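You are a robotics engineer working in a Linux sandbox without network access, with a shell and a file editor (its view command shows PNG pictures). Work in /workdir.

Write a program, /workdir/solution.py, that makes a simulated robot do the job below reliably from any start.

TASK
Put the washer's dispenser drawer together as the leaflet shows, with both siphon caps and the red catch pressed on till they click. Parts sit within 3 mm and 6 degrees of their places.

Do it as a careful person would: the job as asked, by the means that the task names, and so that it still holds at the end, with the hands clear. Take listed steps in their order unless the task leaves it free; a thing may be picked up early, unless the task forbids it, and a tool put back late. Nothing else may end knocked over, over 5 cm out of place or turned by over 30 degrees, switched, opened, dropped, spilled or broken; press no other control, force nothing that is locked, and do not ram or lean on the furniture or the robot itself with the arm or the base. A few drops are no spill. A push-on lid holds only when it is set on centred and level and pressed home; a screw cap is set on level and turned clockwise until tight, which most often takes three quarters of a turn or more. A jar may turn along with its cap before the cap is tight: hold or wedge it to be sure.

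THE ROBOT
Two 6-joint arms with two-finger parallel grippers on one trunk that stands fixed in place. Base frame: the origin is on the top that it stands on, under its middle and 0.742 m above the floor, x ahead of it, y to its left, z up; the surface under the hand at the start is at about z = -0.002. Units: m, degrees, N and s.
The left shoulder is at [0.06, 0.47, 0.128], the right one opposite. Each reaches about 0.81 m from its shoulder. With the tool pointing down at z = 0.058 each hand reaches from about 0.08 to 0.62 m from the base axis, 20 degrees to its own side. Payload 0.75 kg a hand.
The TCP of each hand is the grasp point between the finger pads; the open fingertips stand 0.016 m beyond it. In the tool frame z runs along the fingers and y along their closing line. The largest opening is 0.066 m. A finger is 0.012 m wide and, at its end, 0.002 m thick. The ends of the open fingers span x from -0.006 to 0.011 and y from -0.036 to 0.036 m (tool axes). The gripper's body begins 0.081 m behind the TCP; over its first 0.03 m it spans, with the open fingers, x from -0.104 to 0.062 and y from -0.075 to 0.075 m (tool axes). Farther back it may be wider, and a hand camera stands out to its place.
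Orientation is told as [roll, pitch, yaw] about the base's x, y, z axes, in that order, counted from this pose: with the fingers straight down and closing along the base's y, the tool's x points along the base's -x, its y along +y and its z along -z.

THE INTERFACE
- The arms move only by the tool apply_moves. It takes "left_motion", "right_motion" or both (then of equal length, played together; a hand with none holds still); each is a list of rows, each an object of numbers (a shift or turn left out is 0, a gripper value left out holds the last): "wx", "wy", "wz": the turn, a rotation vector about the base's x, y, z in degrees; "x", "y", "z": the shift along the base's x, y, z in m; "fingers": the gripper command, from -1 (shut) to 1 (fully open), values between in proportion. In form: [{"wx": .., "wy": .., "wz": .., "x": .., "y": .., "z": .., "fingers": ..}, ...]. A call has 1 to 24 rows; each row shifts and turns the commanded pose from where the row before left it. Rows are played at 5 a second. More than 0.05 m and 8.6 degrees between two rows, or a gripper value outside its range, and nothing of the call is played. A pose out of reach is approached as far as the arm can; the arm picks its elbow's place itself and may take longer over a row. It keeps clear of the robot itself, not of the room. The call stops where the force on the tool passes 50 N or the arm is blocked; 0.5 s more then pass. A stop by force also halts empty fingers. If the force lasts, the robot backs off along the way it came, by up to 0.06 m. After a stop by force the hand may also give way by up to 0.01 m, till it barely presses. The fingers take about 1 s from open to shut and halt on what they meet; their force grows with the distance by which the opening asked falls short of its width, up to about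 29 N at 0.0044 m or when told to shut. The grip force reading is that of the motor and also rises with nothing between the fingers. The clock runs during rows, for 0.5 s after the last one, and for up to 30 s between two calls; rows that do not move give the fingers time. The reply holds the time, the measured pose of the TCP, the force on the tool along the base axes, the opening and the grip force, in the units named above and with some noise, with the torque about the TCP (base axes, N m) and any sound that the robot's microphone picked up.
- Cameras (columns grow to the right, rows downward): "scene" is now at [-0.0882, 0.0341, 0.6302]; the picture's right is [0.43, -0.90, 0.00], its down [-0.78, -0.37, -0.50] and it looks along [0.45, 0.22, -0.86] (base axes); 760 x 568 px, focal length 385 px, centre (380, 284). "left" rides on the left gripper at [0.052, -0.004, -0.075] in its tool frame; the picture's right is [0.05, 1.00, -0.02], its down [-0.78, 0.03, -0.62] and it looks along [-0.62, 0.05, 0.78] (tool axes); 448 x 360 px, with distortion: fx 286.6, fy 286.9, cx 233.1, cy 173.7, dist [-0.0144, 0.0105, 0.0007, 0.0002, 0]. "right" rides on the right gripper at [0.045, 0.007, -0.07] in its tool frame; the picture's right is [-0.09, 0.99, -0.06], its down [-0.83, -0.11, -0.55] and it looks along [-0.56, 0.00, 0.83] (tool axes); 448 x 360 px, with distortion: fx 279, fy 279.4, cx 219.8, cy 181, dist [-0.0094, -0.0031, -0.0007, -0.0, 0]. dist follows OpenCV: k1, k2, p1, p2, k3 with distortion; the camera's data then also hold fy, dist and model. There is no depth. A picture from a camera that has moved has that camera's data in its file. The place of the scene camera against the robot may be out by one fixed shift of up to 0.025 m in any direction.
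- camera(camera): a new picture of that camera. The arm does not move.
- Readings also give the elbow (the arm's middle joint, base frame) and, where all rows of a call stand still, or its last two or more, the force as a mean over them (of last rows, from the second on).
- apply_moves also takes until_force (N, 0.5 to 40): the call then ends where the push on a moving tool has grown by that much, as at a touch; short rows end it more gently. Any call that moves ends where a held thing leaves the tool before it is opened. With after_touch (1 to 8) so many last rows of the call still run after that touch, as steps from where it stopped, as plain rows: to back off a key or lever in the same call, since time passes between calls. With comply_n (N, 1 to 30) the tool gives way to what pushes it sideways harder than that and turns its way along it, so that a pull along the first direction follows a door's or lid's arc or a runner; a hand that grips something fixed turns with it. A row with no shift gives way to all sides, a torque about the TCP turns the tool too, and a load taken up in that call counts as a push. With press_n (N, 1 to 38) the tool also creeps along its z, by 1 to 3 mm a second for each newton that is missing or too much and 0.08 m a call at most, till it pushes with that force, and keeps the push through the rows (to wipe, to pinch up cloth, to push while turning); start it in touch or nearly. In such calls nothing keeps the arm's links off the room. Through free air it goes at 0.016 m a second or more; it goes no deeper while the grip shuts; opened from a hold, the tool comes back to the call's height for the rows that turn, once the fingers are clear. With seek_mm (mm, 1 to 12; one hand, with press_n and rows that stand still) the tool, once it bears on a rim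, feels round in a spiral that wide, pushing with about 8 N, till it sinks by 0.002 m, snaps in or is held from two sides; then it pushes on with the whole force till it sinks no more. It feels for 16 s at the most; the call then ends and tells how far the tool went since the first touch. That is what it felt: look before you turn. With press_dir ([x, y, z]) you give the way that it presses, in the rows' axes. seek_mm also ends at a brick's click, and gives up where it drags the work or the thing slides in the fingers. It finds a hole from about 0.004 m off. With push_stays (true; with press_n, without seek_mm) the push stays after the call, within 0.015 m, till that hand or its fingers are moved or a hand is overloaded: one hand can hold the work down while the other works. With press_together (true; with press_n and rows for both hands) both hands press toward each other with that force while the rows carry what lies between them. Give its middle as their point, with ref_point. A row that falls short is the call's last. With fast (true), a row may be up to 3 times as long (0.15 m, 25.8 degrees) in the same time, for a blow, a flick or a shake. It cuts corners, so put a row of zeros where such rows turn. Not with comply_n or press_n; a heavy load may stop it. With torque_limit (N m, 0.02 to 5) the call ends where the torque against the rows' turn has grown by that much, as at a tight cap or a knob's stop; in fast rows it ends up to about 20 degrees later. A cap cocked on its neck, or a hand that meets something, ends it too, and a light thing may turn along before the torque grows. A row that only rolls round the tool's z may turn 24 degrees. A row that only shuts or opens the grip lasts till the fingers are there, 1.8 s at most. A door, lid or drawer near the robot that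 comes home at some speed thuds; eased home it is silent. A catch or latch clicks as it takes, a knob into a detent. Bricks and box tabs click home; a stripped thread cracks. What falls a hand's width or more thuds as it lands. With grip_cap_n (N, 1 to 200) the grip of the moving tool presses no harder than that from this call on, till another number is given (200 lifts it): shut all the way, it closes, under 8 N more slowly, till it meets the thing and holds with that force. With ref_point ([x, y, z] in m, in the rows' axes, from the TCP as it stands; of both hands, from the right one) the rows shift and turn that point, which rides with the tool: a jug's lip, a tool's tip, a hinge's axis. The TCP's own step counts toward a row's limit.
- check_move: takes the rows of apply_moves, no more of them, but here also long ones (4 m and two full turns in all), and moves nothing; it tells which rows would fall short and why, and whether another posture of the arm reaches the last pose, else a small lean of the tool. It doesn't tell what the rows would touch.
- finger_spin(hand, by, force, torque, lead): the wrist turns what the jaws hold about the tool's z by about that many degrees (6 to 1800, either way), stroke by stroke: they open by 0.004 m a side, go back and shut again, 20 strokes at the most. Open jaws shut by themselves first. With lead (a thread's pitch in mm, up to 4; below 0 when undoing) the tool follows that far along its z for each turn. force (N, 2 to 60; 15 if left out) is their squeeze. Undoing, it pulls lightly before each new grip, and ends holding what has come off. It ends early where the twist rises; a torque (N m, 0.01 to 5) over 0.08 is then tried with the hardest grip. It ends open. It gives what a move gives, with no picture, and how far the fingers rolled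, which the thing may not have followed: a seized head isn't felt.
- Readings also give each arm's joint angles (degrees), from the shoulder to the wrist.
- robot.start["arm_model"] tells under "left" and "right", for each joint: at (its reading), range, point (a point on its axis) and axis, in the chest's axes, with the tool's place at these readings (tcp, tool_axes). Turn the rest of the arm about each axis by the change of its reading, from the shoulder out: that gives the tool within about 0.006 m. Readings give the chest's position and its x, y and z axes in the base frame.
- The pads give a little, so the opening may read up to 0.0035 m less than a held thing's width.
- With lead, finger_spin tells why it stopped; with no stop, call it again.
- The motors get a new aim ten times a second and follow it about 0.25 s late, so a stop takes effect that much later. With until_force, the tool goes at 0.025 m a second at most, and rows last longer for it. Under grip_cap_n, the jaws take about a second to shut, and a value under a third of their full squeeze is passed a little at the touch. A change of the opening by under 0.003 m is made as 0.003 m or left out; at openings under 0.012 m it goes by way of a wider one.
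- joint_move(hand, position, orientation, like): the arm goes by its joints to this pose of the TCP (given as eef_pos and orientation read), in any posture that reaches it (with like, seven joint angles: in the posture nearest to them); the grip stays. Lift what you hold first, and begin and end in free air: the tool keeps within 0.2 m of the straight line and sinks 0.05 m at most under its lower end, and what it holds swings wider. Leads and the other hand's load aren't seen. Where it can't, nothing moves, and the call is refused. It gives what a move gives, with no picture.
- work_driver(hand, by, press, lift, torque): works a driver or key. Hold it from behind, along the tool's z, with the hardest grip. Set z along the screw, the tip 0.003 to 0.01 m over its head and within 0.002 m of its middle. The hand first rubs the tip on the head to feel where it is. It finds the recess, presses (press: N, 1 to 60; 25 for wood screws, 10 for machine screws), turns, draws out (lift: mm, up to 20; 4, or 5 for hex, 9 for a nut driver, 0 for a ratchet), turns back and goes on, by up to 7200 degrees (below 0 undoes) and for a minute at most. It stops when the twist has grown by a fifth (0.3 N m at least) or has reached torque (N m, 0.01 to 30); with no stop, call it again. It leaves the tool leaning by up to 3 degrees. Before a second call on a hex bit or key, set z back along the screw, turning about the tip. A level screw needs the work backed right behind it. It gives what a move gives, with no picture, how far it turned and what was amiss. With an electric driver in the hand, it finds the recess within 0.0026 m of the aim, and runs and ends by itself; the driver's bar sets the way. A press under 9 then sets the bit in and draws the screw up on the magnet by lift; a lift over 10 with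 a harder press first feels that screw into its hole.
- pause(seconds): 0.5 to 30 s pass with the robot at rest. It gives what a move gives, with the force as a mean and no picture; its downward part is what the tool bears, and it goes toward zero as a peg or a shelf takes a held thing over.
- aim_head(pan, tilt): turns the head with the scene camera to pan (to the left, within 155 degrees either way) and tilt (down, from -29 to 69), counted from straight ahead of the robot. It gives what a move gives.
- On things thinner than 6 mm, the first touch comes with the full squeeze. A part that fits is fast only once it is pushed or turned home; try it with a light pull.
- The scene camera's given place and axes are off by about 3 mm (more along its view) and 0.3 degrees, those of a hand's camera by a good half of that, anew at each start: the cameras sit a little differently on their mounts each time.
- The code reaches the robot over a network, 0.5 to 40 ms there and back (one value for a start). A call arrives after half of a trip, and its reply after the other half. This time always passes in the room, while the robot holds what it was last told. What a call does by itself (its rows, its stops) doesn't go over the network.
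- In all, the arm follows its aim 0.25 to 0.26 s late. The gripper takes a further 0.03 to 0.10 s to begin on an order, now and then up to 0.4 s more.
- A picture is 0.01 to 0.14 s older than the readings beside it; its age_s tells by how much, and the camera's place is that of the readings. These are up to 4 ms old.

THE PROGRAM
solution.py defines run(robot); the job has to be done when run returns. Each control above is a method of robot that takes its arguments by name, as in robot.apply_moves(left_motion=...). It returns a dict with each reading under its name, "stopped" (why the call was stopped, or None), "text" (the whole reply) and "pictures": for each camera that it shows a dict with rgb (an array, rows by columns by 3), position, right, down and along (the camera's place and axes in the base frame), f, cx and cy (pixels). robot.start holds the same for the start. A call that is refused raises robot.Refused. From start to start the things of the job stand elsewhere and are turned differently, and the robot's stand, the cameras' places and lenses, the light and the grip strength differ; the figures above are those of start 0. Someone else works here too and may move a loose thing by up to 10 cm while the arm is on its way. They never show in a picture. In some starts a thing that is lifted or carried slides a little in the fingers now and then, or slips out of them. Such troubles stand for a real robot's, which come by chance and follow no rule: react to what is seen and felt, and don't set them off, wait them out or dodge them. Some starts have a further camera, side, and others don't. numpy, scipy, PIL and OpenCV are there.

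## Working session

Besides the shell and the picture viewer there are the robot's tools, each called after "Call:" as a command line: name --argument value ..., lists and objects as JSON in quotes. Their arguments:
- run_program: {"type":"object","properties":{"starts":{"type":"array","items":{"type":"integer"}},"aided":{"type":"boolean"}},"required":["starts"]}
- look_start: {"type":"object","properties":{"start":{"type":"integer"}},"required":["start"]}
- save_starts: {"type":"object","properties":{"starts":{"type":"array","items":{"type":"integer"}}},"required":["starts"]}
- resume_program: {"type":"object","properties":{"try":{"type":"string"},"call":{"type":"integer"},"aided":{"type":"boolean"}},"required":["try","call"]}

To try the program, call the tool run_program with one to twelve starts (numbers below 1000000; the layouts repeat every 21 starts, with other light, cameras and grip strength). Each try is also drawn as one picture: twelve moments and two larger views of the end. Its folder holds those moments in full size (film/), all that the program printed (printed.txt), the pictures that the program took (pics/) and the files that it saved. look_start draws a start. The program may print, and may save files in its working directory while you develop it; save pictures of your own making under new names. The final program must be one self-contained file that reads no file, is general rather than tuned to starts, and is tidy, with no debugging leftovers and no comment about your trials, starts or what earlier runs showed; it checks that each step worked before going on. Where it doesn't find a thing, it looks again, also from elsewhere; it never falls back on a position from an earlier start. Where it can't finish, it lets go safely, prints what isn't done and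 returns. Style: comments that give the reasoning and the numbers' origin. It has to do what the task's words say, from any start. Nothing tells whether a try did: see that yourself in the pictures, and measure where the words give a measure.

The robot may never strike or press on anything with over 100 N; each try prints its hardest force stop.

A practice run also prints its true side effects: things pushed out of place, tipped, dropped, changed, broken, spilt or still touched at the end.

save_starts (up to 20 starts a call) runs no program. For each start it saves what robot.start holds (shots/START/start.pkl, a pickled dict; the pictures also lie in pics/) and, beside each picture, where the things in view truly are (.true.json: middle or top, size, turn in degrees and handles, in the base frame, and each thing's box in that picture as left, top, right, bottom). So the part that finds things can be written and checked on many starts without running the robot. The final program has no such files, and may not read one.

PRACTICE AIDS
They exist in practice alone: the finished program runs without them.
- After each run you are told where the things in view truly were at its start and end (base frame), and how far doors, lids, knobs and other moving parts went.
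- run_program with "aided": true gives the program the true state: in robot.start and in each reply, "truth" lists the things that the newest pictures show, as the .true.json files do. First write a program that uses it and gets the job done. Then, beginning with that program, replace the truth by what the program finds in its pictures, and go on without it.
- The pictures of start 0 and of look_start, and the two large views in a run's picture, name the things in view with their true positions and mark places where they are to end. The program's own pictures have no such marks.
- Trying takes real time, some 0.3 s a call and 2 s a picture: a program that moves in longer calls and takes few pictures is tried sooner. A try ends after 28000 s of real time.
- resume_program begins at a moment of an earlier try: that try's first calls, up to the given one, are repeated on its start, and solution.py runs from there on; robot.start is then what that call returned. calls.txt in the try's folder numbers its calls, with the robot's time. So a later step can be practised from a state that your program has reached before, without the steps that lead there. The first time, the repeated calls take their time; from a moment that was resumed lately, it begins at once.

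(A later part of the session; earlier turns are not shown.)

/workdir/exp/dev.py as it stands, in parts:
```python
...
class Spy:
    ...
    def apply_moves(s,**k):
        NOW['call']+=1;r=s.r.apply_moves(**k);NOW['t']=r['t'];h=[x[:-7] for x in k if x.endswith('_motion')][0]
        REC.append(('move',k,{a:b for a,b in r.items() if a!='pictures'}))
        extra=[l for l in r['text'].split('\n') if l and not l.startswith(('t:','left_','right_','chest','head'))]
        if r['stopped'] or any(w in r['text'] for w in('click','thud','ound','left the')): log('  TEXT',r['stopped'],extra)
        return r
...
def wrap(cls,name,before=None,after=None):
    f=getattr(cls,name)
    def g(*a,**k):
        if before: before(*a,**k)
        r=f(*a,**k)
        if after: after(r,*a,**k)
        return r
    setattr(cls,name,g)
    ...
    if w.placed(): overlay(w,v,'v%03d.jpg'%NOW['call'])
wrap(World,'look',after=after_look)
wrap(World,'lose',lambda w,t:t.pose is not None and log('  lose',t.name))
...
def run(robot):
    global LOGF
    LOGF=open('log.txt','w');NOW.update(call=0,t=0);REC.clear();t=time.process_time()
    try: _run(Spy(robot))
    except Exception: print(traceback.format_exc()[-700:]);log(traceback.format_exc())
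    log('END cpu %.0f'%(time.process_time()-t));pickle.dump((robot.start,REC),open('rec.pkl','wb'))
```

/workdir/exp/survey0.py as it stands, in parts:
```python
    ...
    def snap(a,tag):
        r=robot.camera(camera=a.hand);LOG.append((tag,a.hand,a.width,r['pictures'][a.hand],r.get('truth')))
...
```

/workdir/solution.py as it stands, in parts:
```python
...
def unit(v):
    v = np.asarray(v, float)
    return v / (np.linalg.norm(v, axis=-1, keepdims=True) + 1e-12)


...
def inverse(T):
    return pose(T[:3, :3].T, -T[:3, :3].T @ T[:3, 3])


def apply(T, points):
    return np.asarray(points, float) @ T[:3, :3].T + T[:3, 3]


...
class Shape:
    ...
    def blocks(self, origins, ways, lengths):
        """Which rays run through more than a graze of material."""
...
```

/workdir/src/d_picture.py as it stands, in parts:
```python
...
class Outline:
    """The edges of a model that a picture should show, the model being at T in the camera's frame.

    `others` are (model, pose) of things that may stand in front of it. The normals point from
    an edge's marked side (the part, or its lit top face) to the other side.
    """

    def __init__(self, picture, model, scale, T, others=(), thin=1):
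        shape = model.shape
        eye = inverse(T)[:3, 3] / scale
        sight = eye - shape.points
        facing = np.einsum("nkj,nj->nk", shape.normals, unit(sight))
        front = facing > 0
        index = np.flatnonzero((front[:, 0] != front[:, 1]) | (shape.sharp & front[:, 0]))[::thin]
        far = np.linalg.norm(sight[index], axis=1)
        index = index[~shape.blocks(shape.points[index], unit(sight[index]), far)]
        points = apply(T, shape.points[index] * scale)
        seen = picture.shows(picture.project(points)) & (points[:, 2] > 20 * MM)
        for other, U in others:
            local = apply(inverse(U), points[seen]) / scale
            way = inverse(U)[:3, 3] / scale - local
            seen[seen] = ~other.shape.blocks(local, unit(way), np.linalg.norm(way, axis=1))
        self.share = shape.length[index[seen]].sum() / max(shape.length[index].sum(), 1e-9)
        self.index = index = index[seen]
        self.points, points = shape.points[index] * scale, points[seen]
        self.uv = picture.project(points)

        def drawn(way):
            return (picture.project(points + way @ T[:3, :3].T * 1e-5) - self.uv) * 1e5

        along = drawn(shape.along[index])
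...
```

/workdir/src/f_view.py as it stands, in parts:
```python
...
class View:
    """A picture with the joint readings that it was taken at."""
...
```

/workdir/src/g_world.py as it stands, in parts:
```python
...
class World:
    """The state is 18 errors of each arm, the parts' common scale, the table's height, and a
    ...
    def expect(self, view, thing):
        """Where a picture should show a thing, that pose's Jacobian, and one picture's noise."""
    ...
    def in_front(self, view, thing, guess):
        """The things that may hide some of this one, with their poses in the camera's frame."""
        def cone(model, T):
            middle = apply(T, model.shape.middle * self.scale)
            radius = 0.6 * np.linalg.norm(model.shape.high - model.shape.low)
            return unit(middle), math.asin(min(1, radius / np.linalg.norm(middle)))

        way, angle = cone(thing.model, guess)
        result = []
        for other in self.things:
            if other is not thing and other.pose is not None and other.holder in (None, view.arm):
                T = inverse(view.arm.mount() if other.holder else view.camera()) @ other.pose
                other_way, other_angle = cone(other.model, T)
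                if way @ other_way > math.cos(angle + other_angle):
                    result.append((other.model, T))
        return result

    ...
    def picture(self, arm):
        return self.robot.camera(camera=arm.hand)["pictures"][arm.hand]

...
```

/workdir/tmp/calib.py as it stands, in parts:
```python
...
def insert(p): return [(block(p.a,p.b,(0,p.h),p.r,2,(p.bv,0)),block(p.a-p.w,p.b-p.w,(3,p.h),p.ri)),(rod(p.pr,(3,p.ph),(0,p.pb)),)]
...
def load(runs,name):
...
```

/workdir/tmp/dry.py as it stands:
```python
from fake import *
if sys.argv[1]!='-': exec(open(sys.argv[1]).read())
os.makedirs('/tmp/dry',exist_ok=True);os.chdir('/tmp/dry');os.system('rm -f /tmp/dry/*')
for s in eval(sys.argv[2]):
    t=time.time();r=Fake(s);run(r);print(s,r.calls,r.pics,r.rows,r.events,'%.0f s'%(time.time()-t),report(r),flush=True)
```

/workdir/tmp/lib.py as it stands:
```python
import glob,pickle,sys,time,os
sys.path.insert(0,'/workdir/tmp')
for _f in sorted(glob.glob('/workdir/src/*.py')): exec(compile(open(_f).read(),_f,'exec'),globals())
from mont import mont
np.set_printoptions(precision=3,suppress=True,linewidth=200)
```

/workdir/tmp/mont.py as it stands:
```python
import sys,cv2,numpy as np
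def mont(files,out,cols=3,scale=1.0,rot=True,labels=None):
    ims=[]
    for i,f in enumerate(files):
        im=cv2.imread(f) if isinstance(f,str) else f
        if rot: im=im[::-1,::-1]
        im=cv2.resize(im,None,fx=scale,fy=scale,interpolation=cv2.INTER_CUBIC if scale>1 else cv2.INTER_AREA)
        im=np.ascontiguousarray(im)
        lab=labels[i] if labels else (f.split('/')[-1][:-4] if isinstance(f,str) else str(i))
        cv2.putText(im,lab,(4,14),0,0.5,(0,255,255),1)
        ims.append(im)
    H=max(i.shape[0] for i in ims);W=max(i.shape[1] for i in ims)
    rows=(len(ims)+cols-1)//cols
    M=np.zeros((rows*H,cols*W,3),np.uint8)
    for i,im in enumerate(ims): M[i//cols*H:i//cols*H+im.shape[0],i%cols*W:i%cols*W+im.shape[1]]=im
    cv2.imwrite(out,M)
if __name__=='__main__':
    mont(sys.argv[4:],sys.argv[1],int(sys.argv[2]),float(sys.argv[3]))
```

```bash
cd /workdir && python - <<'EOF'
p='/workdir/src/d_picture.py';s=open(p).read()
s=s.replace("""        for other, U in others:
            local = apply(inverse(U), points[seen]) / scale
            way = inverse(U)[:3, 3] / scale - local
            seen[seen] = ~other.shape.blocks(local, unit(way), np.linalg.norm(way, axis=1))
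""","""        for other, U, depth in others:
            local = apply(inverse(U), points[seen] * depth) / scale
            way = inverse(U)[:3, 3] / scale - local
            seen[seen] = ~other.shape.blocks(local, unit(way), np.linalg.norm(way, axis=1))
""")
s=s.replace("""    `others` are (model, pose) of things that may stand in front of it. The normals point from
    an edge's marked side (the part, or its lit top face) to the other side.""","""    `others` are (model, pose, depth) of things that spoil an edge if they lie on its line of
    sight within `depth` times its distance. The normals point from an edge's marked side (the
    part, or its lit top face) to the other side.""")
open(p,'w').write(s)
p='/workdir/src/g_world.py';s=open(p).read()
s=s.replace("""                    result.append((other.model, T))""","""                    # A held part's edges also vanish in front of a thing of its own colour.
                    blends = thing.holder and other.model.colour == thing.model.colour
                    result.append((other.model, T, 4 if blends else 1))""")
open(p,'w').write(s)
EOF
cat > build.sh <<'EOF'
#!/bin/bash
cd /workdir; cat src/*.py $@ > solution.py; python -m py_compile solution.py && wc -l solution.py
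EOF
chmod +x build.sh; export OMP_NUM_THREADS=1 OPENBLAS_NUM_THREADS=1; timeout 550 python tmp/dry.py exp/dev.py "[0,7]"; ./build.sh exp/dev.py
```

```text
bleach cap: the bleach cap isn't where it was
bleach cap: the bleach cap can't be found
bleach cap: the bleach cap can't be found
Not done: bleach cap
fascia: no grip takes the fascia to its place
fascia: no grip takes the fascia to its place
fascia: no grip takes the fascia to its place
fascia: no grip takes the fascia to its place
fascia: no grip takes the fascia to its place
Not done: fascia
0 447 137 2672 [] 46 s gate [-0.1  0.1  0.1] catch [-0.1 -0.3 -0.5] bleach insert [-0.1 -0.3 -0.4] softener insert [-0.2 -0.1 -0.1] bleach cap [-0.8 -0.4 -2. ] softener cap [ 0.6 -1.8  1.2] fascia [ 0.3  0.2 -4.9] ['bleach cap', 'catch', 'softener cap']
bleach cap: the bleach cap isn't where it was
bleach cap: the bleach cap can't be found
bleach cap: the bleach cap can't be found
Not done: bleach cap
softener cap: the softener cap isn't where it was
softener cap: the softener cap can't be found
softener cap: the softener cap can't be found
softener cap: the softener cap can't be found
softener cap: the softener cap can't be found
softener cap: the softener cap can't be found
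Not done: softener cap
fascia: no grip takes the fascia to its place
fascia: no grip takes the fascia to its place
fascia: no grip takes the fascia to its place
fascia: no grip takes the fascia to its place
fascia: no grip takes the fascia to its place
Not done: fascia
7 450 198 3587 ['out of reach'] 56 s gate [ 0.4 -0.1  0. ] catch [ 0.1  0.1 -0.2] bleach insert [ 0.2 -0.1 -0.4] softener insert [ 0.1 -0.1 -0. ] bleach cap [ 0.3 -0.1 -2.3] softener cap [ 270.2 -298.3  174.5] fascia [ 0.2 -0.5 -4.4] ['bleach cap', 'catch']
1809 solution.py
```

Call:
run_program --starts '[0,7]' --aided true

```text
start 0: the program ran to its end; ended at 1116 s after 723 calls; force stops 0; side effects: dd front was dropped, not set down; dd softener was dropped, not set down; picture: runs/010_start0/film.png
truly, at the start (base frame, m): dispenser drawer middle [0.152, 0.225, 0.026], turned 25.0 degrees; softener insert middle [0.35, 0.165, 0.021], turned -172.0 degrees; bleach insert middle [0.355, 0.329, 0.021], turned 147.0 degrees; liquid gate middle [0.249, -0.031, 0.031], turned 117.0 degrees; fascia panel middle [0.299, -0.131, 0.033], turned -179.0 degrees; softener siphon cap middle [0.297, 0.489, 0.009], turned -176.0 degrees; bleach siphon cap middle [0.208, 0.5, 0.009], turned 54.0 degrees; release catch middle [0.158, -0.06, 0.007], turned -137.0 degrees; descaler sachets box middle [0.55, 0.7, 0.06], turned 159.0 degrees; dispenser drawer leaflet middle [0.542, 0.132, 0.125], turned -95.0 degrees
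truly, at the end (base frame, m): dispenser drawer middle [0.163, 0.224, 0.026], turned 24.0 degrees; softener insert middle [0.348, 0.29, 0.021], turned -115.0 degrees; bleach insert middle [0.181, 0.267, 0.025], turned -156.0 degrees; liquid gate middle [-0.145, 0.02, 0.002], turned -132.0 degrees; fascia panel middle [0.356, -0.112, 0.011], turned 74.0 degrees; softener siphon cap middle [0.297, 0.489, 0.009], turned -176.0 degrees; bleach siphon cap middle [0.208, 0.5, 0.009], turned 54.0 degrees; release catch middle [0.163, 0.308, 0.04], turned -155.0 degrees; slotted block middle [0.249, -0.031, 0.008], turned -63.0 degrees; dispenser drawer leaflet middle [0.542, 0.132, 0.125], turned -95.0 degrees
gate: the gate isn't where it was
gate: the gate can't be found
gate: the gate can't be found
gate: the gate can't be found
gate: the gate can't be found
gate: the gate can't be found
Not done: gate
Not done: catch
softener insert: the softener insert isn't where it was
softener insert: no grip takes the softener insert to its place
softener insert: no grip takes the softener insert to its place
softener insert: no grip takes the softener insert to its place
softener insert: no grip takes the softener insert to its place
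softener insert: no grip takes the softener insert to its place
Not done: softener insert
bleach cap: the grip on the bleach cap missed
bleach cap: the grip on the bleach cap missed
bleach cap: the grip on the bleach cap missed
bleach cap: the grip on the bleach cap missed
bleach cap: the grip on the bleach cap missed
bleach cap: the grip on the bleach cap missed
Not done: bleach cap
softener cap: no grip takes the softener cap to its place
softener cap: no grip takes the softener cap to its place
softener cap: no grip takes the softener cap to its place
softener cap: no grip takes the softener cap to its place
softener cap: no grip takes the softener cap to its place
softener cap: no grip takes the softener cap to its place
Not done: softener cap
fascia: the fascia isn't where it was
  try: _run(Spy(robot))
         ~~~~^^^^^^^^^^^^
  File "solution.py", line 1733, in run
    if job.advance(step):
       ~~~~~~~~~~~^^^^^^
  File "solution.py", line 1764, in g
    r=f(*a,**k)
  File "solution.py", line 1710, in advance
    plan = Planner(world, step).plan(self.seat_of(step))
                                     ~~~~~~~~~~~~^^^^^^
  File "solution.py", line 1583, in seat_of
    return self.world[step.ground].pose @ pose(None, step.seat * self.world.scale)
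           ~~~~~~~~~~~~~~~~~~~~~~~~~~~~~^~~~~~~~~~~~~~~~~~~~~~~~~~~~~~~~~~~~~~~~~~
ValueError: matmul: Input operand 0 does not have enough dimensions (has 0, gufunc core with signature (n?,k),(k,m?)->(n?,m?) requires 1)

start 7: the program ran to its end; ended at 582 s after 359 calls; force stops 0; side effects: dd catch is still touched; picture: runs/010_start7/film.png
truly, at the start (base frame, m): dispenser drawer middle [0.189, 0.167, 0.019], turned -100.0 degrees; softener insert middle [0.258, -0.004, 0.014], turned -61.0 degrees; bleach insert middle [0.245, 0.363, 0.014], turned 3.0 degrees; liquid gate middle [0.374, -0.067, 0.023], turned 82.0 degrees; fascia panel middle [0.388, 0.08, 0.026], turned -9.0 degrees; softener siphon cap middle [0.449, 0.368, 0.001], turned -3.0 degrees; bleach siphon cap middle [0.42, 0.24, 0.001], turned 124.0 degrees; release catch middle [0.116, 0.053, -0.001], turned 20.0 degrees; slotted block middle [0.374, -0.067, 0.0], turned -98.0 degrees; dispenser drawer leaflet middle [0.647, 0.118, 0.118], turned -88.0 degrees; descaler sachets box middle [0.611, 0.653, 0.073], turned -105.0 degrees
truly, at the end (base frame, m): dispenser drawer middle [0.19, 0.168, 0.019], turned -100.0 degrees; softener insert middle [0.258, -0.004, 0.014], turned -61.0 degrees; bleach insert middle [0.245, 0.371, 0.014], turned -7.0 degrees; liquid gate middle [0.259, 0.31, -0.006], turned 47.0 degrees; fascia panel middle [0.389, 0.077, 0.026], turned -9.0 degrees; softener siphon cap middle [0.449, 0.368, 0.001], turned -3.0 degrees; bleach siphon cap middle [0.42, 0.24, 0.001], turned 124.0 degrees; release catch middle [0.26, 0.121, 0.062], turned -100.0 degrees; slotted block middle [0.373, -0.067, 0.0], turned -98.0 degrees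; dispenser drawer leaflet middle [0.647, 0.118, 0.118], turned -88.0 degrees
gate: the gate isn't where it was
gate: the gate isn't where it was
gate: the gate isn't where it was
gate: the gate can't be found
gate: the gate can't be found
gate: the gate can't be found
Not done: gate
catch: the catch lies otherwise than planned
catch: the catch lies otherwise than planned
catch: the catch lies otherwise than planned
catch: the catch lies otherwise than planned
catch: the catch doesn't go in
```

```bash
cd /workdir && sed -n '10,60p' runs/010_start0/log.txt | cut -c1-200
```

```text
[32 42s] found drawer (149.9 223.0 27.5) up 1.00 lead 2.9 n 5
[32 42s] found fascia (299.1 -128.6 33.8) up 1.00 lead 1.8 n 5
[32 42s] found softener insert (347.8 166.7 22.7) up 1.00 lead 0.0 n 6
[32 42s] found bleach insert (351.8 331.1 21.5) up 1.00 lead 0.0 n 6
[32 42s] found block (248.8 -29.4 7.7) up 1.00 lead 0.0 n 5
[32 42s] found gate (249.0 -29.7 29.2) up 1.00 lead 0.0 n 3
[32 42s] found softener cap (292.9 491.3 8.7) up 0.07 lead 4.1 n 4
[32 42s] found bleach cap (203.6 501.3 8.7) up 0.07 lead 3.0 n 3
[32 42s] found catch (157.1 -58.7 6.6) up 0.00 lead 0.3 n 4
[32 42s] STEP gate 
[32 42s] INSPECT drawer 2.9
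[36 61s]   look l drawer 0.76/1243/20 sI 0.87/97/1 block 0.80/37/1 catch 0.86/67/0 
[36 61s] INSPECT gate 0.0
[38 65s]   look l fascia 0.86/115/1 block 0.72/386/4 gate 0.75/163/2 catch 0.83/113/0 
[38 65s] PICK gate left lean 0 at (249.7 -29.5 27.4) lead 0.0 s 1.011 table -4.0 expect w 8.1
[39 70s]      (-0.0 -0.1 -45.9)(0.0 -0.0 0.2) F (-4.2 11.4 -2.3) w 66.1
[40 72s]      (-0.3 -0.1 -45.8)(0.0 0.2 -0.1) F (-4.7 11.4 -2.1) w 24.5
[41 72s]   look l fascia 0.90/214/0 block 0.85/327/1 gate 0.77/199/1 catch 0.96/119/1 
[42 73s]      (0.8 -0.4 -23.9)(-0.1 0.3 0.2) F (0.2 -1.3 3.1) w 24.5
[43 73s]   look l fascia 0.91/227/0 block 0.90/335/2 gate 0.75/217/0 catch 0.95/114/0 
[44 75s]      (0.7 -0.1 0.4)(-0.2 0.3 -0.1) F (2.0 -2.0 3.0) w 24.5
[45 76s]      (0.2 0.5 1.9)(0.1 0.3 -0.2) F (2.7 -6.9 8.6) w 7.0
[46 78s]      in hand (0.2 0.0 1.9)(0.0 0.3 0.0) F (0.3 -1.3 -3.3) w 7.0
[47 78s]   look l gate 0.72/190/5 fascia 0.92/94/0 block 0.92/287/0 catch 0.96/125/0 
[47 78s] LOWER gate to (114.5 235.9 -0.7)
[48 80s]      (9.5 -297.0 54.1)(0.7 3.9 -87.0) hand(2.0 -0.5 2.0)(-1.8 -3.0 0.1) F (0.7 -0.9 -3.9) w 7.0
[49 84s]      (-0.6 -0.7 67.7)(-0.1 0.4 0.1) hand(2.0 -0.5 2.0)(-1.8 -3.0 0.1) F (1.8 -6.4 1.9) w 7.0
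[50 85s]      (0.2 0.6 52.1)(-0.0 0.0 0.2) hand(2.0 -0.5 2.0)(-1.8 -3.0 0.1) F (0.8 -0.4 2.6) w 7.0
[51 85s]   look l gate 0.61/169/6 drawer 0.84/562/1 bI 0.79/121/0 
[52 86s]      (2.0 -0.0 37.3)(0.1 0.1 0.3) hand(1.3 0.2 6.6)(1.6 1.9 1.2) F (1.1 -5.4 0.9) w 7.0
[53 88s]      (0.3 0.5 37.1)(0.1 0.0 0.2) hand(1.3 0.2 6.6)(1.6 1.9 1.2) F (0.8 -1.0 -0.5) w 7.0
[54 88s]   look l bI 0.76/110/0 MISSED ['gate']
[54 88s]   lose gate
[54 88s] TROUBLE the gate isn't where it was
[54 88s] STEP gate 
[56 92s]   TEXT None ["left joints allow a turn about the tool's z of: [290.0, -60.0]", 'heard: thud']
[57 92s]   look l drawer 0.87/1118/1 sI 0.87/78/0 bI 0.85/135/0 bC 0.91/82/0 
[57 92s] found gate None
[59 93s]   look l drawer 0.89/1012/1 bI 0.85/143/0 bC 0.92/92/0 
[59 93s] found gate None
[61 96s]   look l drawer 0.80/1135/0 sI 0.90/66/1 
[61 96s] found gate None
[63 98s]   look l drawer 0.80/1194/0 bI 0.85/293/0 sC 0.88/116/0 bC 0.93/58/0 
[63 98s] found gate None
[65 102s]   look l drawer 0.85/1096/1 fascia 0.91/177/0 sI 0.86/86/1 block 0.86/298/0 catch 0.96/83/0 
[65 102s] found gate None
[67 105s]   look l drawer 0.84/1047/2 fascia 0.97/77/0 sI 0.85/323/0 block 0.85/170/0 
[67 105s] found gate None
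[69 108s]   look l sI 0.80/292/1 bI 0.91/321/0 
[69 108s] found gate None
[71 110s]   look l drawer 0.86/454/1 fascia 0.91/126/0 sI 0.87/332/0 block 0.86/230/0 
```

View /workdir/runs/010_start0/film.png

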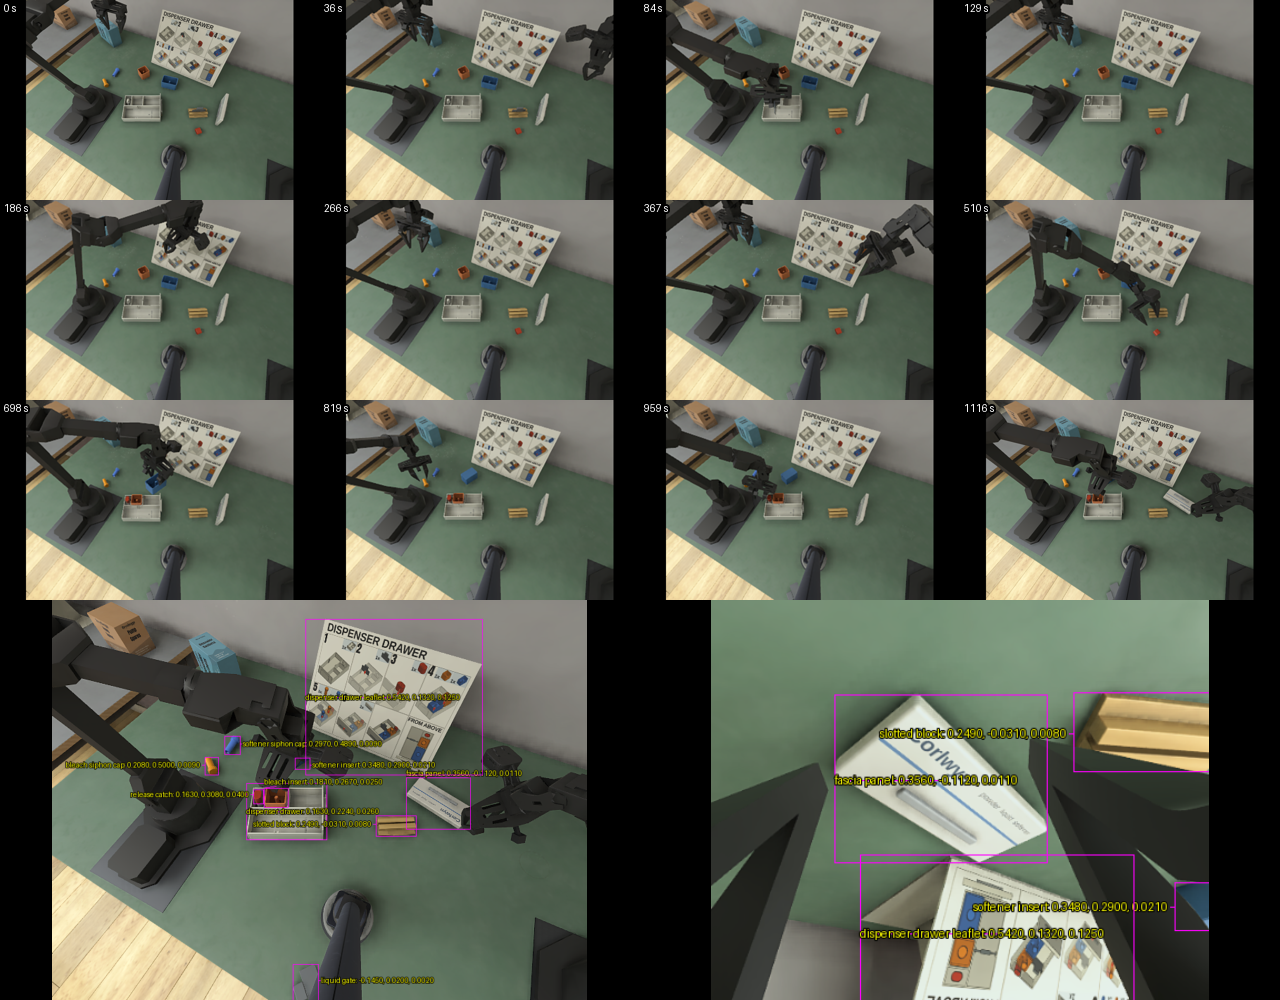

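```bash
cd /workdir && cat > tmp/show.py <<'EOF'
import sys,os
sys.path.insert(0,'/workdir/tmp')
from mont import mont
# usage: show.py cols scale run:call,call run:call
fs=[];labs=[]
for a in sys.argv[3:]:
    r,c=a.split(':');d=r if r[0]=='/' else 'runs/%03d_start%s'%(int(r.split('_')[0]),r.split('_')[1])
    for k in c.split(','): fs.append('%s/v%03d.jpg'%(d,int(k)));labs.append(r[-8:]+':'+k)
if os.path.exists('tmp/a.png'): os.remove('tmp/a.png')
mont(fs,'tmp/a.png',int(sys.argv[1]),float(sys.argv[2]),True,labs)
EOF
grep -n "MISSED\|TROUBLE\|PICK\|TEXT" runs/010_start0/log.txt | cut -c1-170 | grep -v "can't be found\|no grip"; python tmp/show.py 3 0.55 10_0:43,47,51,54
```

```text
24:[38 65s] PICK gate left lean 0 at (249.7 -29.5 27.4) lead 0.0 s 1.011 table -4.0 expect w 8.1
41:[54 88s]   look l bI 0.76/110/0 MISSED ['gate']
43:[54 88s] TROUBLE the gate isn't where it was
45:[56 92s]   TEXT None ["left joints allow a turn about the tool's z of: [290.0, -60.0]", 'heard: thud']
93:[106 182s]   look l sI 0.81/321/0 bI 0.85/307/0 sC 0.85/87/1 MISSED ['drawer']
132:[146 257s]   look l sI 0.82/320/0 bI 0.86/311/0 sC 0.83/88/1 MISSED ['drawer']
170:[186 333s]   look l sI 0.81/313/0 bI 0.85/307/0 sC 0.83/88/0 MISSED ['drawer']
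228:[247 455s] PICK catch right lean -90 at (158.1 -59.2 6.7) lead 1.8 s 1.009 table -2.2 expect w 28.2
261:[280 497s] PICK catch left lean 35 at (148.5 -55.8 7.2) lead 2.1 s 1.009 table -2.3 expect w 28.2
381:[395 624s] PICK bleach insert left lean 0 at (352.2 331.0 20.7) lead 0.0 s 1.008 table -2.5 expect w 52.8
424:[436 672s] PICK softener insert left lean 0 at (348.7 166.8 20.5) lead 0.0 s 1.008 table -2.5 expect w 52.8
461:[474 723s]   look l drawer 0.71/153/6 fascia 0.82/214/0 block 0.79/247/1 MISSED ['softener insert']
463:[474 723s] TROUBLE the softener insert isn't where it was
465:[476 727s]   TEXT None ["left joints allow a turn about the tool's z of: [130.0, -210.0]", 'heard: thud']
482:[481 734s] PICK bleach cap left lean 90 at (203.9 501.4 8.7) lead 3.0 s 1.008 table -2.5 expect w 18.1
502:[499 757s] TROUBLE the grip on the bleach cap missed
508:[504 764s] PICK bleach cap left lean 90 at (203.7 501.6 8.6) lead 3.3 s 1.008 table -2.5 expect w 18.1
528:[522 790s] TROUBLE the grip on the bleach cap missed
534:[527 796s] PICK bleach cap left lean 90 at (203.8 501.5 8.6) lead 3.4 s 1.008 table -2.5 expect w 18.1
554:[545 823s] TROUBLE the grip on the bleach cap missed
560:[550 830s] PICK bleach cap left lean 90 at (203.7 501.5 8.6) lead 3.7 s 1.008 table -2.5 expect w 18.1
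580:[568 861s] TROUBLE the grip on the bleach cap missed
586:[573 864s] PICK bleach cap left lean 90 at (203.7 501.5 8.6) lead 2.7 s 1.008 table -2.4 expect w 18.1
606:[602 893s] TROUBLE the grip on the bleach cap missed
612:[608 902s] PICK bleach cap left lean 90 at (203.8 501.0 8.7) lead 2.7 s 1.008 table -2.4 expect w 18.1
633:[632 975s] TROUBLE the grip on the bleach cap missed
651:[639 992s] PICK fascia right lean 34 at (299.6 -130.2 32.6) lead 3.0 s 1.008 table -2.5 expect w 14.0
701:[690 1053s]   look r drawer 0.69/328/0 bI 0.87/131/0 block 0.80/103/0 MISSED ['fascia']
703:[690 1053s] TROUBLE the fascia isn't where it was
706:[694 1067s]   look l block 0.88/339/1 MISSED ['drawer']
722:[712 1094s]   TEXT None ["right joints allow a turn about the tool's z of: [60.0, -280.0]", 'heard: thud']
```

View /workdir/tmp/a.png

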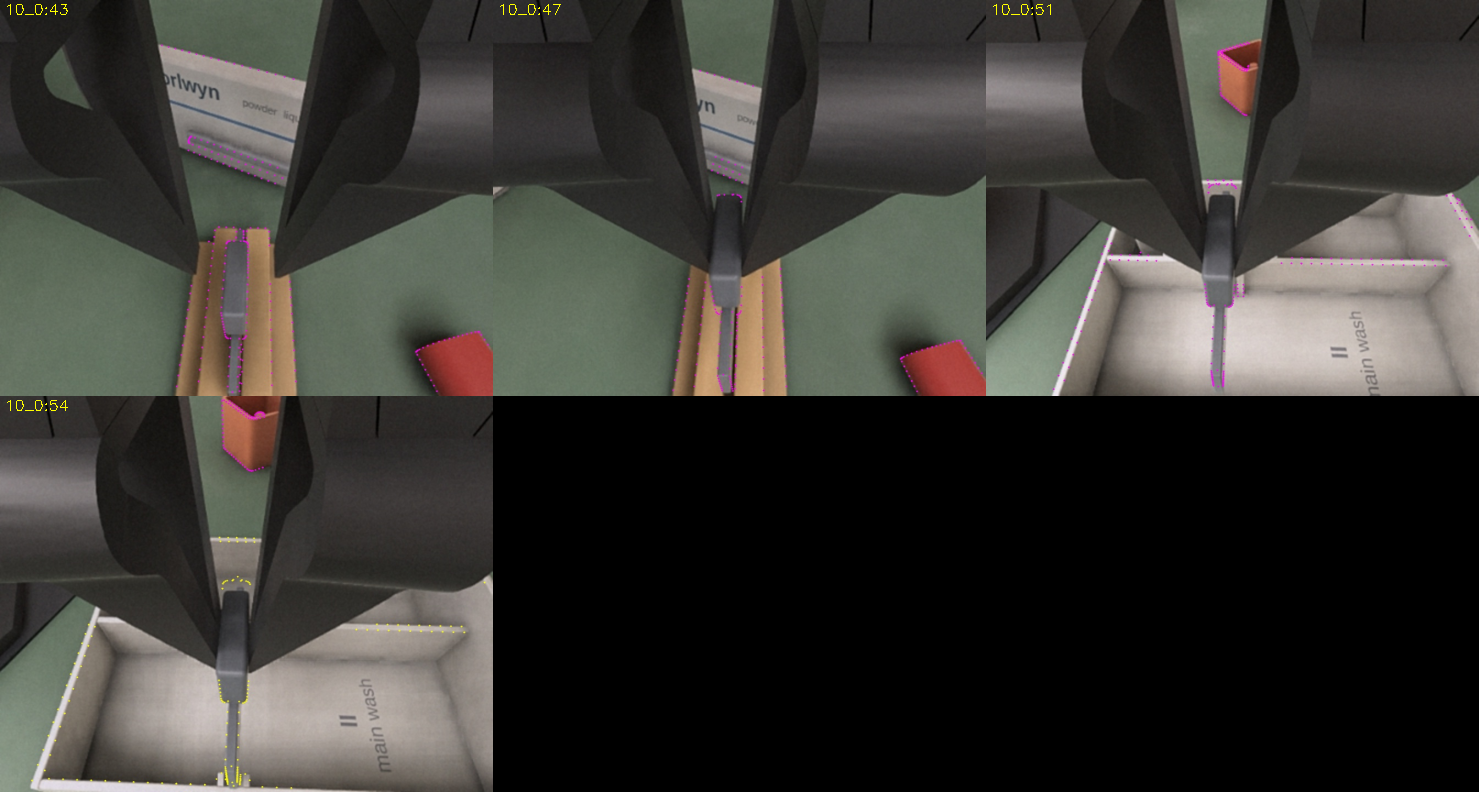

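```bash
cd /workdir && python - <<'EOF'
p='/workdir/exp/dev.py';s=open(p).read()
s=s.replace("wrap(World,'look',after=after_look)","""SNAP={}
def before_look(w,arm):
    SNAP[NOW['call']+1]=dict(hand=arm.hand,arms=[(a.errors.copy(),a.q.copy(),a.width) for a in w.arms],scale=w.scale,table=w.table,cov=w.cov.copy(),things=[(t.pose,t.holder and t.holder.hand,t.on and t.on.name,t.lead) for t in w.things])
wrap(World,'look',before_look,after_look)""")
s=s.replace("pickle.dump((robot.start,REC),","pickle.dump((robot.start,REC,SNAP),").replace("REC.clear();","REC.clear();SNAP.clear();")
s=s.replace("""if l and not l.startswith(('t:','left_','right_','chest','head'))]""","""if l and not l.startswith(('t:','left_','right_','chest','head ','left joints','right joints'))]""")
s=s.replace("any(w in r['text'] for w in('click','thud','ound','left the'))","extra")
open(p,'w').write(s)
EOF
cat > tmp/replay.py <<'EOF'
from lib import *
exec(open('/workdir/exp/dev.py').read())
class Replay:
    class Refused(Exception): pass
    def __init__(s,f): d=pickle.load(open(f,'rb'));s.start=d[0];s.it=iter(d[1])
    def apply_moves(s,**k): e=next(s.it);assert e[0]=='move';return e[2]
    def camera(s,camera): e=next(s.it);assert e[0]=='camera';return dict(pictures={camera:dict(e[2],rgb=cv2.imdecode(e[2]['rgb'],1))},truth=e[3])
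for d in sys.argv[1:]:
    os.chdir('/workdir/runs/'+d);run(Replay('rec.pkl'))
EOF
cat > tmp/snap.py <<'EOF'
from lib import *
from types import SimpleNamespace as NS
class Run:
    def __init__(s,r):
        s.name=r;s.d='/workdir/runs/%03d_start%s'%(int(r.split('_')[0]),r.split('_')[1]);s.start,s.rec,s.snap=pickle.load(open(s.d+'/rec.pkl','rb'))
    def world(s,c):
        w=World(NS(start=s.start));S=s.snap[c];A={a.hand:a for a in w.arms}
        for a,(e,q,wd) in zip(w.arms,S['arms']): a.errors,a.q,a.width=e.copy(),q,wd
        w.scale,w.table,w.cov=S['scale'],S['table'],S['cov'].copy()
        for t,(p,h,o,l) in zip(w.things,S['things']): t.pose,t.holder,t.on,t.lead=p,h and A[h],o and w[o],l
        return w
    def data(s,c): e=s.rec[c-1];return dict(e[2],rgb=cv2.imdecode(e[2]['rgb'],1))
    def view(s,w,c):
        S=s.snap[c];i=int(S['hand']=='right');a=w.arms[i];a.q,a.width=S['arms'][i][1:];return View(a,s.data(c),a.width)
    def truth(s,c): return {t['name']:t for t in s.rec[c-1][3] or []}
def over(w,v,z=2,box=None,only=None,gamma=1):
    im=cv2.resize((255*(v.picture.rgb[:,:,::-1]/255)**gamma).astype('u1'),None,fx=z,fy=z,interpolation=cv2.INTER_CUBIC);U=[]
    for th in w.things:
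        if th.pose is None or th.holder not in(None,v.arm): continue
        G=w.expect(v,th)[0];o=Outline(v.picture,th.model,w.scale,G,w.in_front(v,th,G))
        if th.name==box: U=o.uv
        if only and th.name not in only: continue
        for q,r,l in zip(o.uv,o.rim,o.lit): cv2.circle(im,tuple((((q+.5)*z-.5)*16).round().astype(int).tolist()),18,(255,0,255) if r else (0,0,255) if l else (0,255,255),-1,cv2.LINE_AA,4)
    if len(U): a=np.maximum(U.min(0)-15,0)*z;b=(U.max(0)+15)*z;im=im[int(a[1]):int(b[1]),int(a[0]):int(b[0])]
    return im
def show(ims,cols,labels=None,scale=1):
    if os.path.exists('/workdir/tmp/a.png'): os.remove('/workdir/tmp/a.png')
    mont(ims,'/workdir/tmp/a.png',cols,scale,True,labels)
EOF
export OMP_NUM_THREADS=1 OPENBLAS_NUM_THREADS=1; cp runs/010_start0/rec.pkl /tmp/rec0.pkl; cp runs/010_start7/rec.pkl /tmp/rec7.pkl; cp runs/010_start0/log.txt /tmp/log0.txt; cp runs/010_start7/log.txt /tmp/log7.txt; (python tmp/replay.py 010_start0 >/dev/null & python tmp/replay.py 010_start7 > /dev/null; wait); tail -n 2 runs/010_start*/log.txt | cut -c1-200; tail -1 /tmp/log0.txt
python - <<'EOF'
import sys;sys.path.insert(0,'/workdir/tmp')
from snap import *
R=Run('10_0');ims=[]
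for c,k in((38,41),(43,43),(47,47),(54,47)):
    w=R.world(k);v=R.view(w,c);ims.append(over(w,v,3,'gate',['gate'],.7))
show(ims,4)
EOF
```

```text
==> runs/010_start0/log.txt <==

[723 1116s] END cpu 58

==> runs/010_start7/log.txt <==
[359 582s] TROUBLE the catch doesn't go in
[359 582s] END cpu 30
[723 1116s] END cpu 65
```

View /workdir/tmp/a.png

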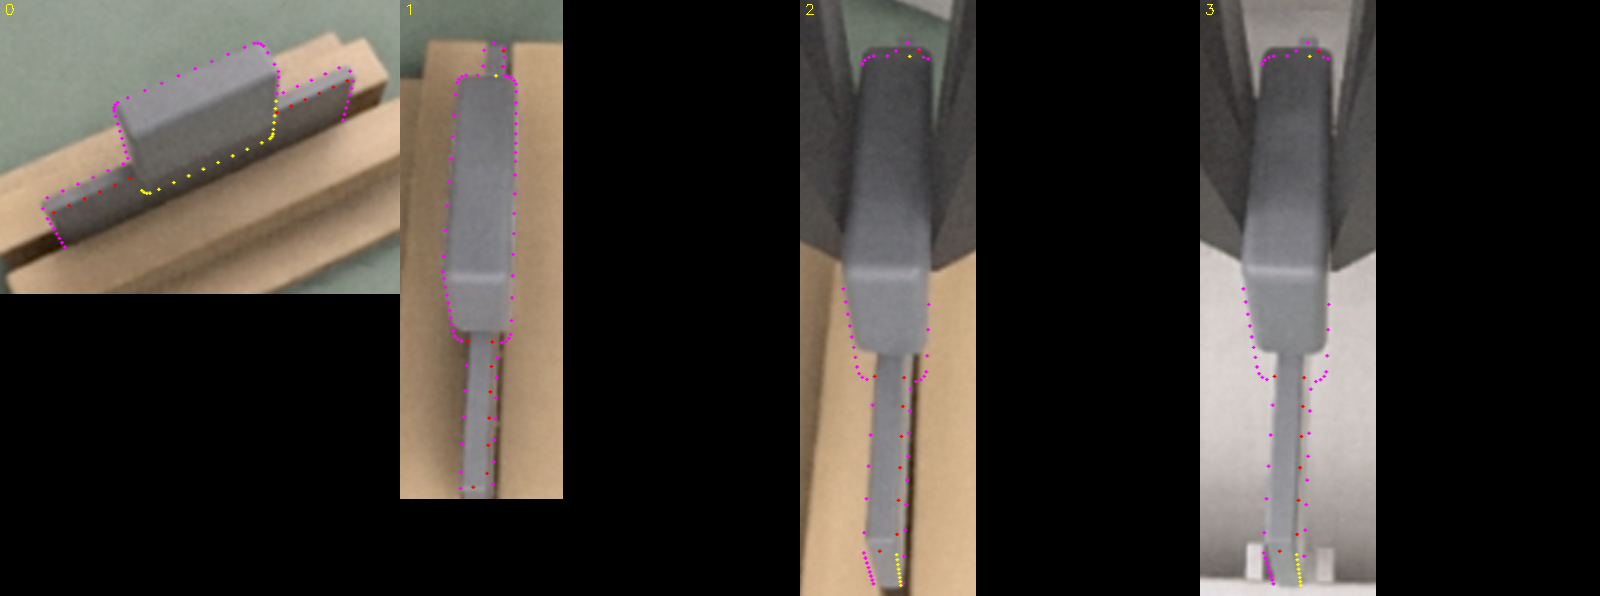

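```bash
cd /workdir && sed -n '261,330p' runs/010_start0/log.txt | cut -c1-150 | sed 's/ hand([^F]*F/ F/; s/\]  */] /'
```

```text
[280 497s] PICK catch left lean 35 at (148.5 -55.8 7.2) lead 2.1 s 1.009 table -2.3 expect w 28.2
[281 498s] (-36.6 -1.8 -28.6)(-82.5 -0.6 -159.4) F (0.3 1.1 -3.7) w 36.7
[283 504s] (-367.1 315.4 106.3)(-55.9 31.4 -108.9) F (4.2 0.0 3.3) w 36.7
[285 511s] (-0.7 -1.3 -45.0)(0.0 0.3 -0.1) F (-1.3 4.9 2.1) w 65.5
[286 512s] (-1.7 -0.8 -44.8)(-0.1 0.1 0.3) F (-1.3 2.5 1.8) w 44.4
[287 512s] look l fascia 0.93/87/1 catch 0.92/181/2 
[288 513s] (0.1 0.9 -25.3)(-0.2 0.2 0.2) F (-2.2 4.7 3.2) w 44.4
[289 513s] look l catch 0.88/189/0 
[290 515s] (-1.0 -1.3 -0.0)(0.1 -0.0 0.0) F (-1.9 5.8 2.2) w 44.4
[291 516s] (0.5 1.1 -0.2)(-0.1 0.1 -0.0) F (-2.8 5.8 2.9) w 44.4
[292 517s] (-3.3 1.0 -2.0)(-0.3 -0.4 0.2) F (2.9 -6.9 -5.1) w 44.4
[293 519s] (-4.1 0.2 -2.4)(-0.4 -0.2 -0.0) F (1.7 -4.4 -0.3) w 27.6
[294 520s] in hand (-4.1 -0.0 -2.4)(0.0 -0.2 -0.0) F (0.1 -0.3 -4.3) w 27.6
[295 520s] look l catch 0.94/183/1 
[295 520s] LOWER catch to (149.5 309.4 27.7)
[297 528s] (-0.7 -0.2 47.8)(-0.3 -0.0 0.1) F (-0.1 -1.2 2.9) w 27.6
[298 530s] (-0.9 0.1 31.6)(-0.3 -0.0 0.2) F (-0.5 -1.3 2.6) w 27.6
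[299 530s] look l catch 0.81/156/0 drawer 0.73/823/1 
[300 531s] (-0.3 -0.1 15.2)(-0.1 -0.1 -0.2) F (0.0 -1.0 2.5) w 27.6
[301 531s] look l catch 0.83/159/0 drawer 0.65/650/1 
[302 532s] (-0.2 0.5 15.5)(-0.1 -0.2 0.1) F (2.1 -4.8 -1.2) w 27.6
[303 534s] (-1.2 -0.4 13.8)(-0.0 0.3 0.1) F (0.2 -2.5 2.9) w 27.6
[304 535s] (-0.3 -0.5 14.8)(-0.2 -0.2 -0.1) F (-0.8 1.8 -3.4) w 27.6
[305 536s] (-0.5 0.5 14.0)(0.1 -0.2 -0.2) F (0.4 -1.0 0.7) w 27.6
[306 537s] (-0.2 -1.1 15.1)(-0.3 -0.2 -0.2) F (1.9 -2.8 0.1) w 27.6
[307 538s] (-0.1 0.0 13.4)(-0.1 -0.2 -0.1) F (-1.5 3.6 2.2) w 27.6
[308 539s] (0.5 -0.1 11.3)(-0.0 0.2 0.0) F (1.2 -0.4 1.8) w 27.6
[309 540s] (-0.5 -0.0 9.3)(-0.2 -0.1 -0.1) F (0.4 -1.1 3.6) w 27.6
[310 541s] (0.5 -0.7 5.3)(-0.3 0.2 0.1) F (-0.3 -0.9 2.3) w 27.6
[311 542s] (-1.0 -0.4 2.6)(0.0 -0.2 -0.1) F (0.2 -0.5 1.9) w 27.6
[312 544s] TEXT None ['heard: snap']
[312 544s] (-0.4 -0.3 0.8)(-0.2 0.2 0.2) F (1.6 -0.3 5.0) w 27.6
[313 545s] (-0.4 -0.5 0.3)(-0.3 0.0 -0.1) F (0.4 -2.4 17.8) w 27.6
[316 548s] look l drawer 0.74/1046/1 catch 0.90/173/0 
[316 548s] STEP catch (0.3 0.0 0.6)(0.9 0.2 -179.6)
[316 548s] PRESS catch
[317 550s] (-0.1 -1.9 32.7) F (-0.5 0.0 -4.2) w 36.4
[318 553s] (0.7 0.1 26.1) F (1.9 -3.8 1.3) w 36.4
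[319 553s] look l drawer 0.81/1349/2 fascia 0.81/47/0 block 0.78/193/1 catch 0.86/176/0 
[320 554s] (0.6 0.1 26.2) F (1.0 -1.3 -0.4) w 0.0
[321 556s] (-0.2 -0.0 3.8) F (1.7 0.2 2.5) w 0.0
[322 557s] (0.1 0.2 0.9) F (0.1 -0.3 3.0) w 0.0
[323 558s] (0.5 0.8 0.2) F (-1.0 -1.4 3.4) w 0.0
[324 558s] (0.5 0.8 -0.0) F (-0.2 1.1 8.5) w 0.0
[325 559s] (0.5 0.8 -0.0) F (0.3 0.9 13.0) w 0.0
[326 560s] (0.5 0.8 -0.1) F (-0.6 0.7 18.6) w 0.0
[327 560s] (0.4 0.7 -0.1) F (-0.9 1.9 23.6) w 0.0
[328 561s] (0.4 0.7 -0.1) F (-1.0 2.8 29.6) w 0.0
[329 562s] (0.4 0.7 -0.1) F (-1.3 2.2 31.9) w 0.0
[330 562s] (0.3 0.8 -0.2) F (-2.3 1.5 36.5) w 0.0
[331 563s] (0.2 0.7 -0.3) F (0.4 -0.3 40.0) w 0.0
[332 564s] (0.0 1.2 25.6) F (-0.4 0.6 -4.7) w 0.0
[333 566s] (0.3 0.6 26.7) F (1.0 -2.1 -3.0) w 50.4
[334 566s] look l drawer 0.81/1460/1 fascia 0.82/75/0 block 0.79/194/1 catch 0.87/177/0 
[334 566s] STEP catch (0.1 -0.1 1.1)(0.6 -1.3 -179.7)
[334 566s] PRESS catch
[335 568s] (0.2 0.4 26.1) F (-0.3 0.7 1.6) w 50.4
[336 568s] look l drawer 0.81/1460/1 fascia 0.83/72/0 block 0.79/191/1 catch 0.89/181/0 
[337 570s] (0.2 -0.1 25.7) F (0.0 -0.1 0.3) w 0.0
[338 571s] (0.6 1.0 4.0) F (0.4 0.0 3.8) w 0.0
[339 572s] (0.2 0.4 3.6) F (-1.3 2.8 -1.1) w 0.0
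[340 573s] (0.9 0.3 1.1) F (0.6 -0.9 2.9) w 0.0
[341 574s] (0.9 0.9 0.3) F (0.1 -1.0 3.3) w 0.0
[342 575s] (0.9 1.0 -0.0) F (-0.5 -0.9 6.6) w 0.0
[343 575s] (0.9 0.9 -0.1) F (-1.8 2.9 15.6) w 0.0
[344 576s] (0.8 1.0 -0.1) F (-1.2 2.6 17.3) w 0.0
[345 577s] (0.7 0.9 -0.1) F (1.0 -0.3 19.4) w 0.0
[346 578s] (0.7 0.9 -0.1) F (-0.6 0.3 23.9) w 0.0
[347 578s] (0.6 0.9 -0.2) F (0.3 2.2 32.2) w 0.0
[348 579s] (0.6 0.9 -0.2) F (-1.4 2.1 35.6) w 0.0
```

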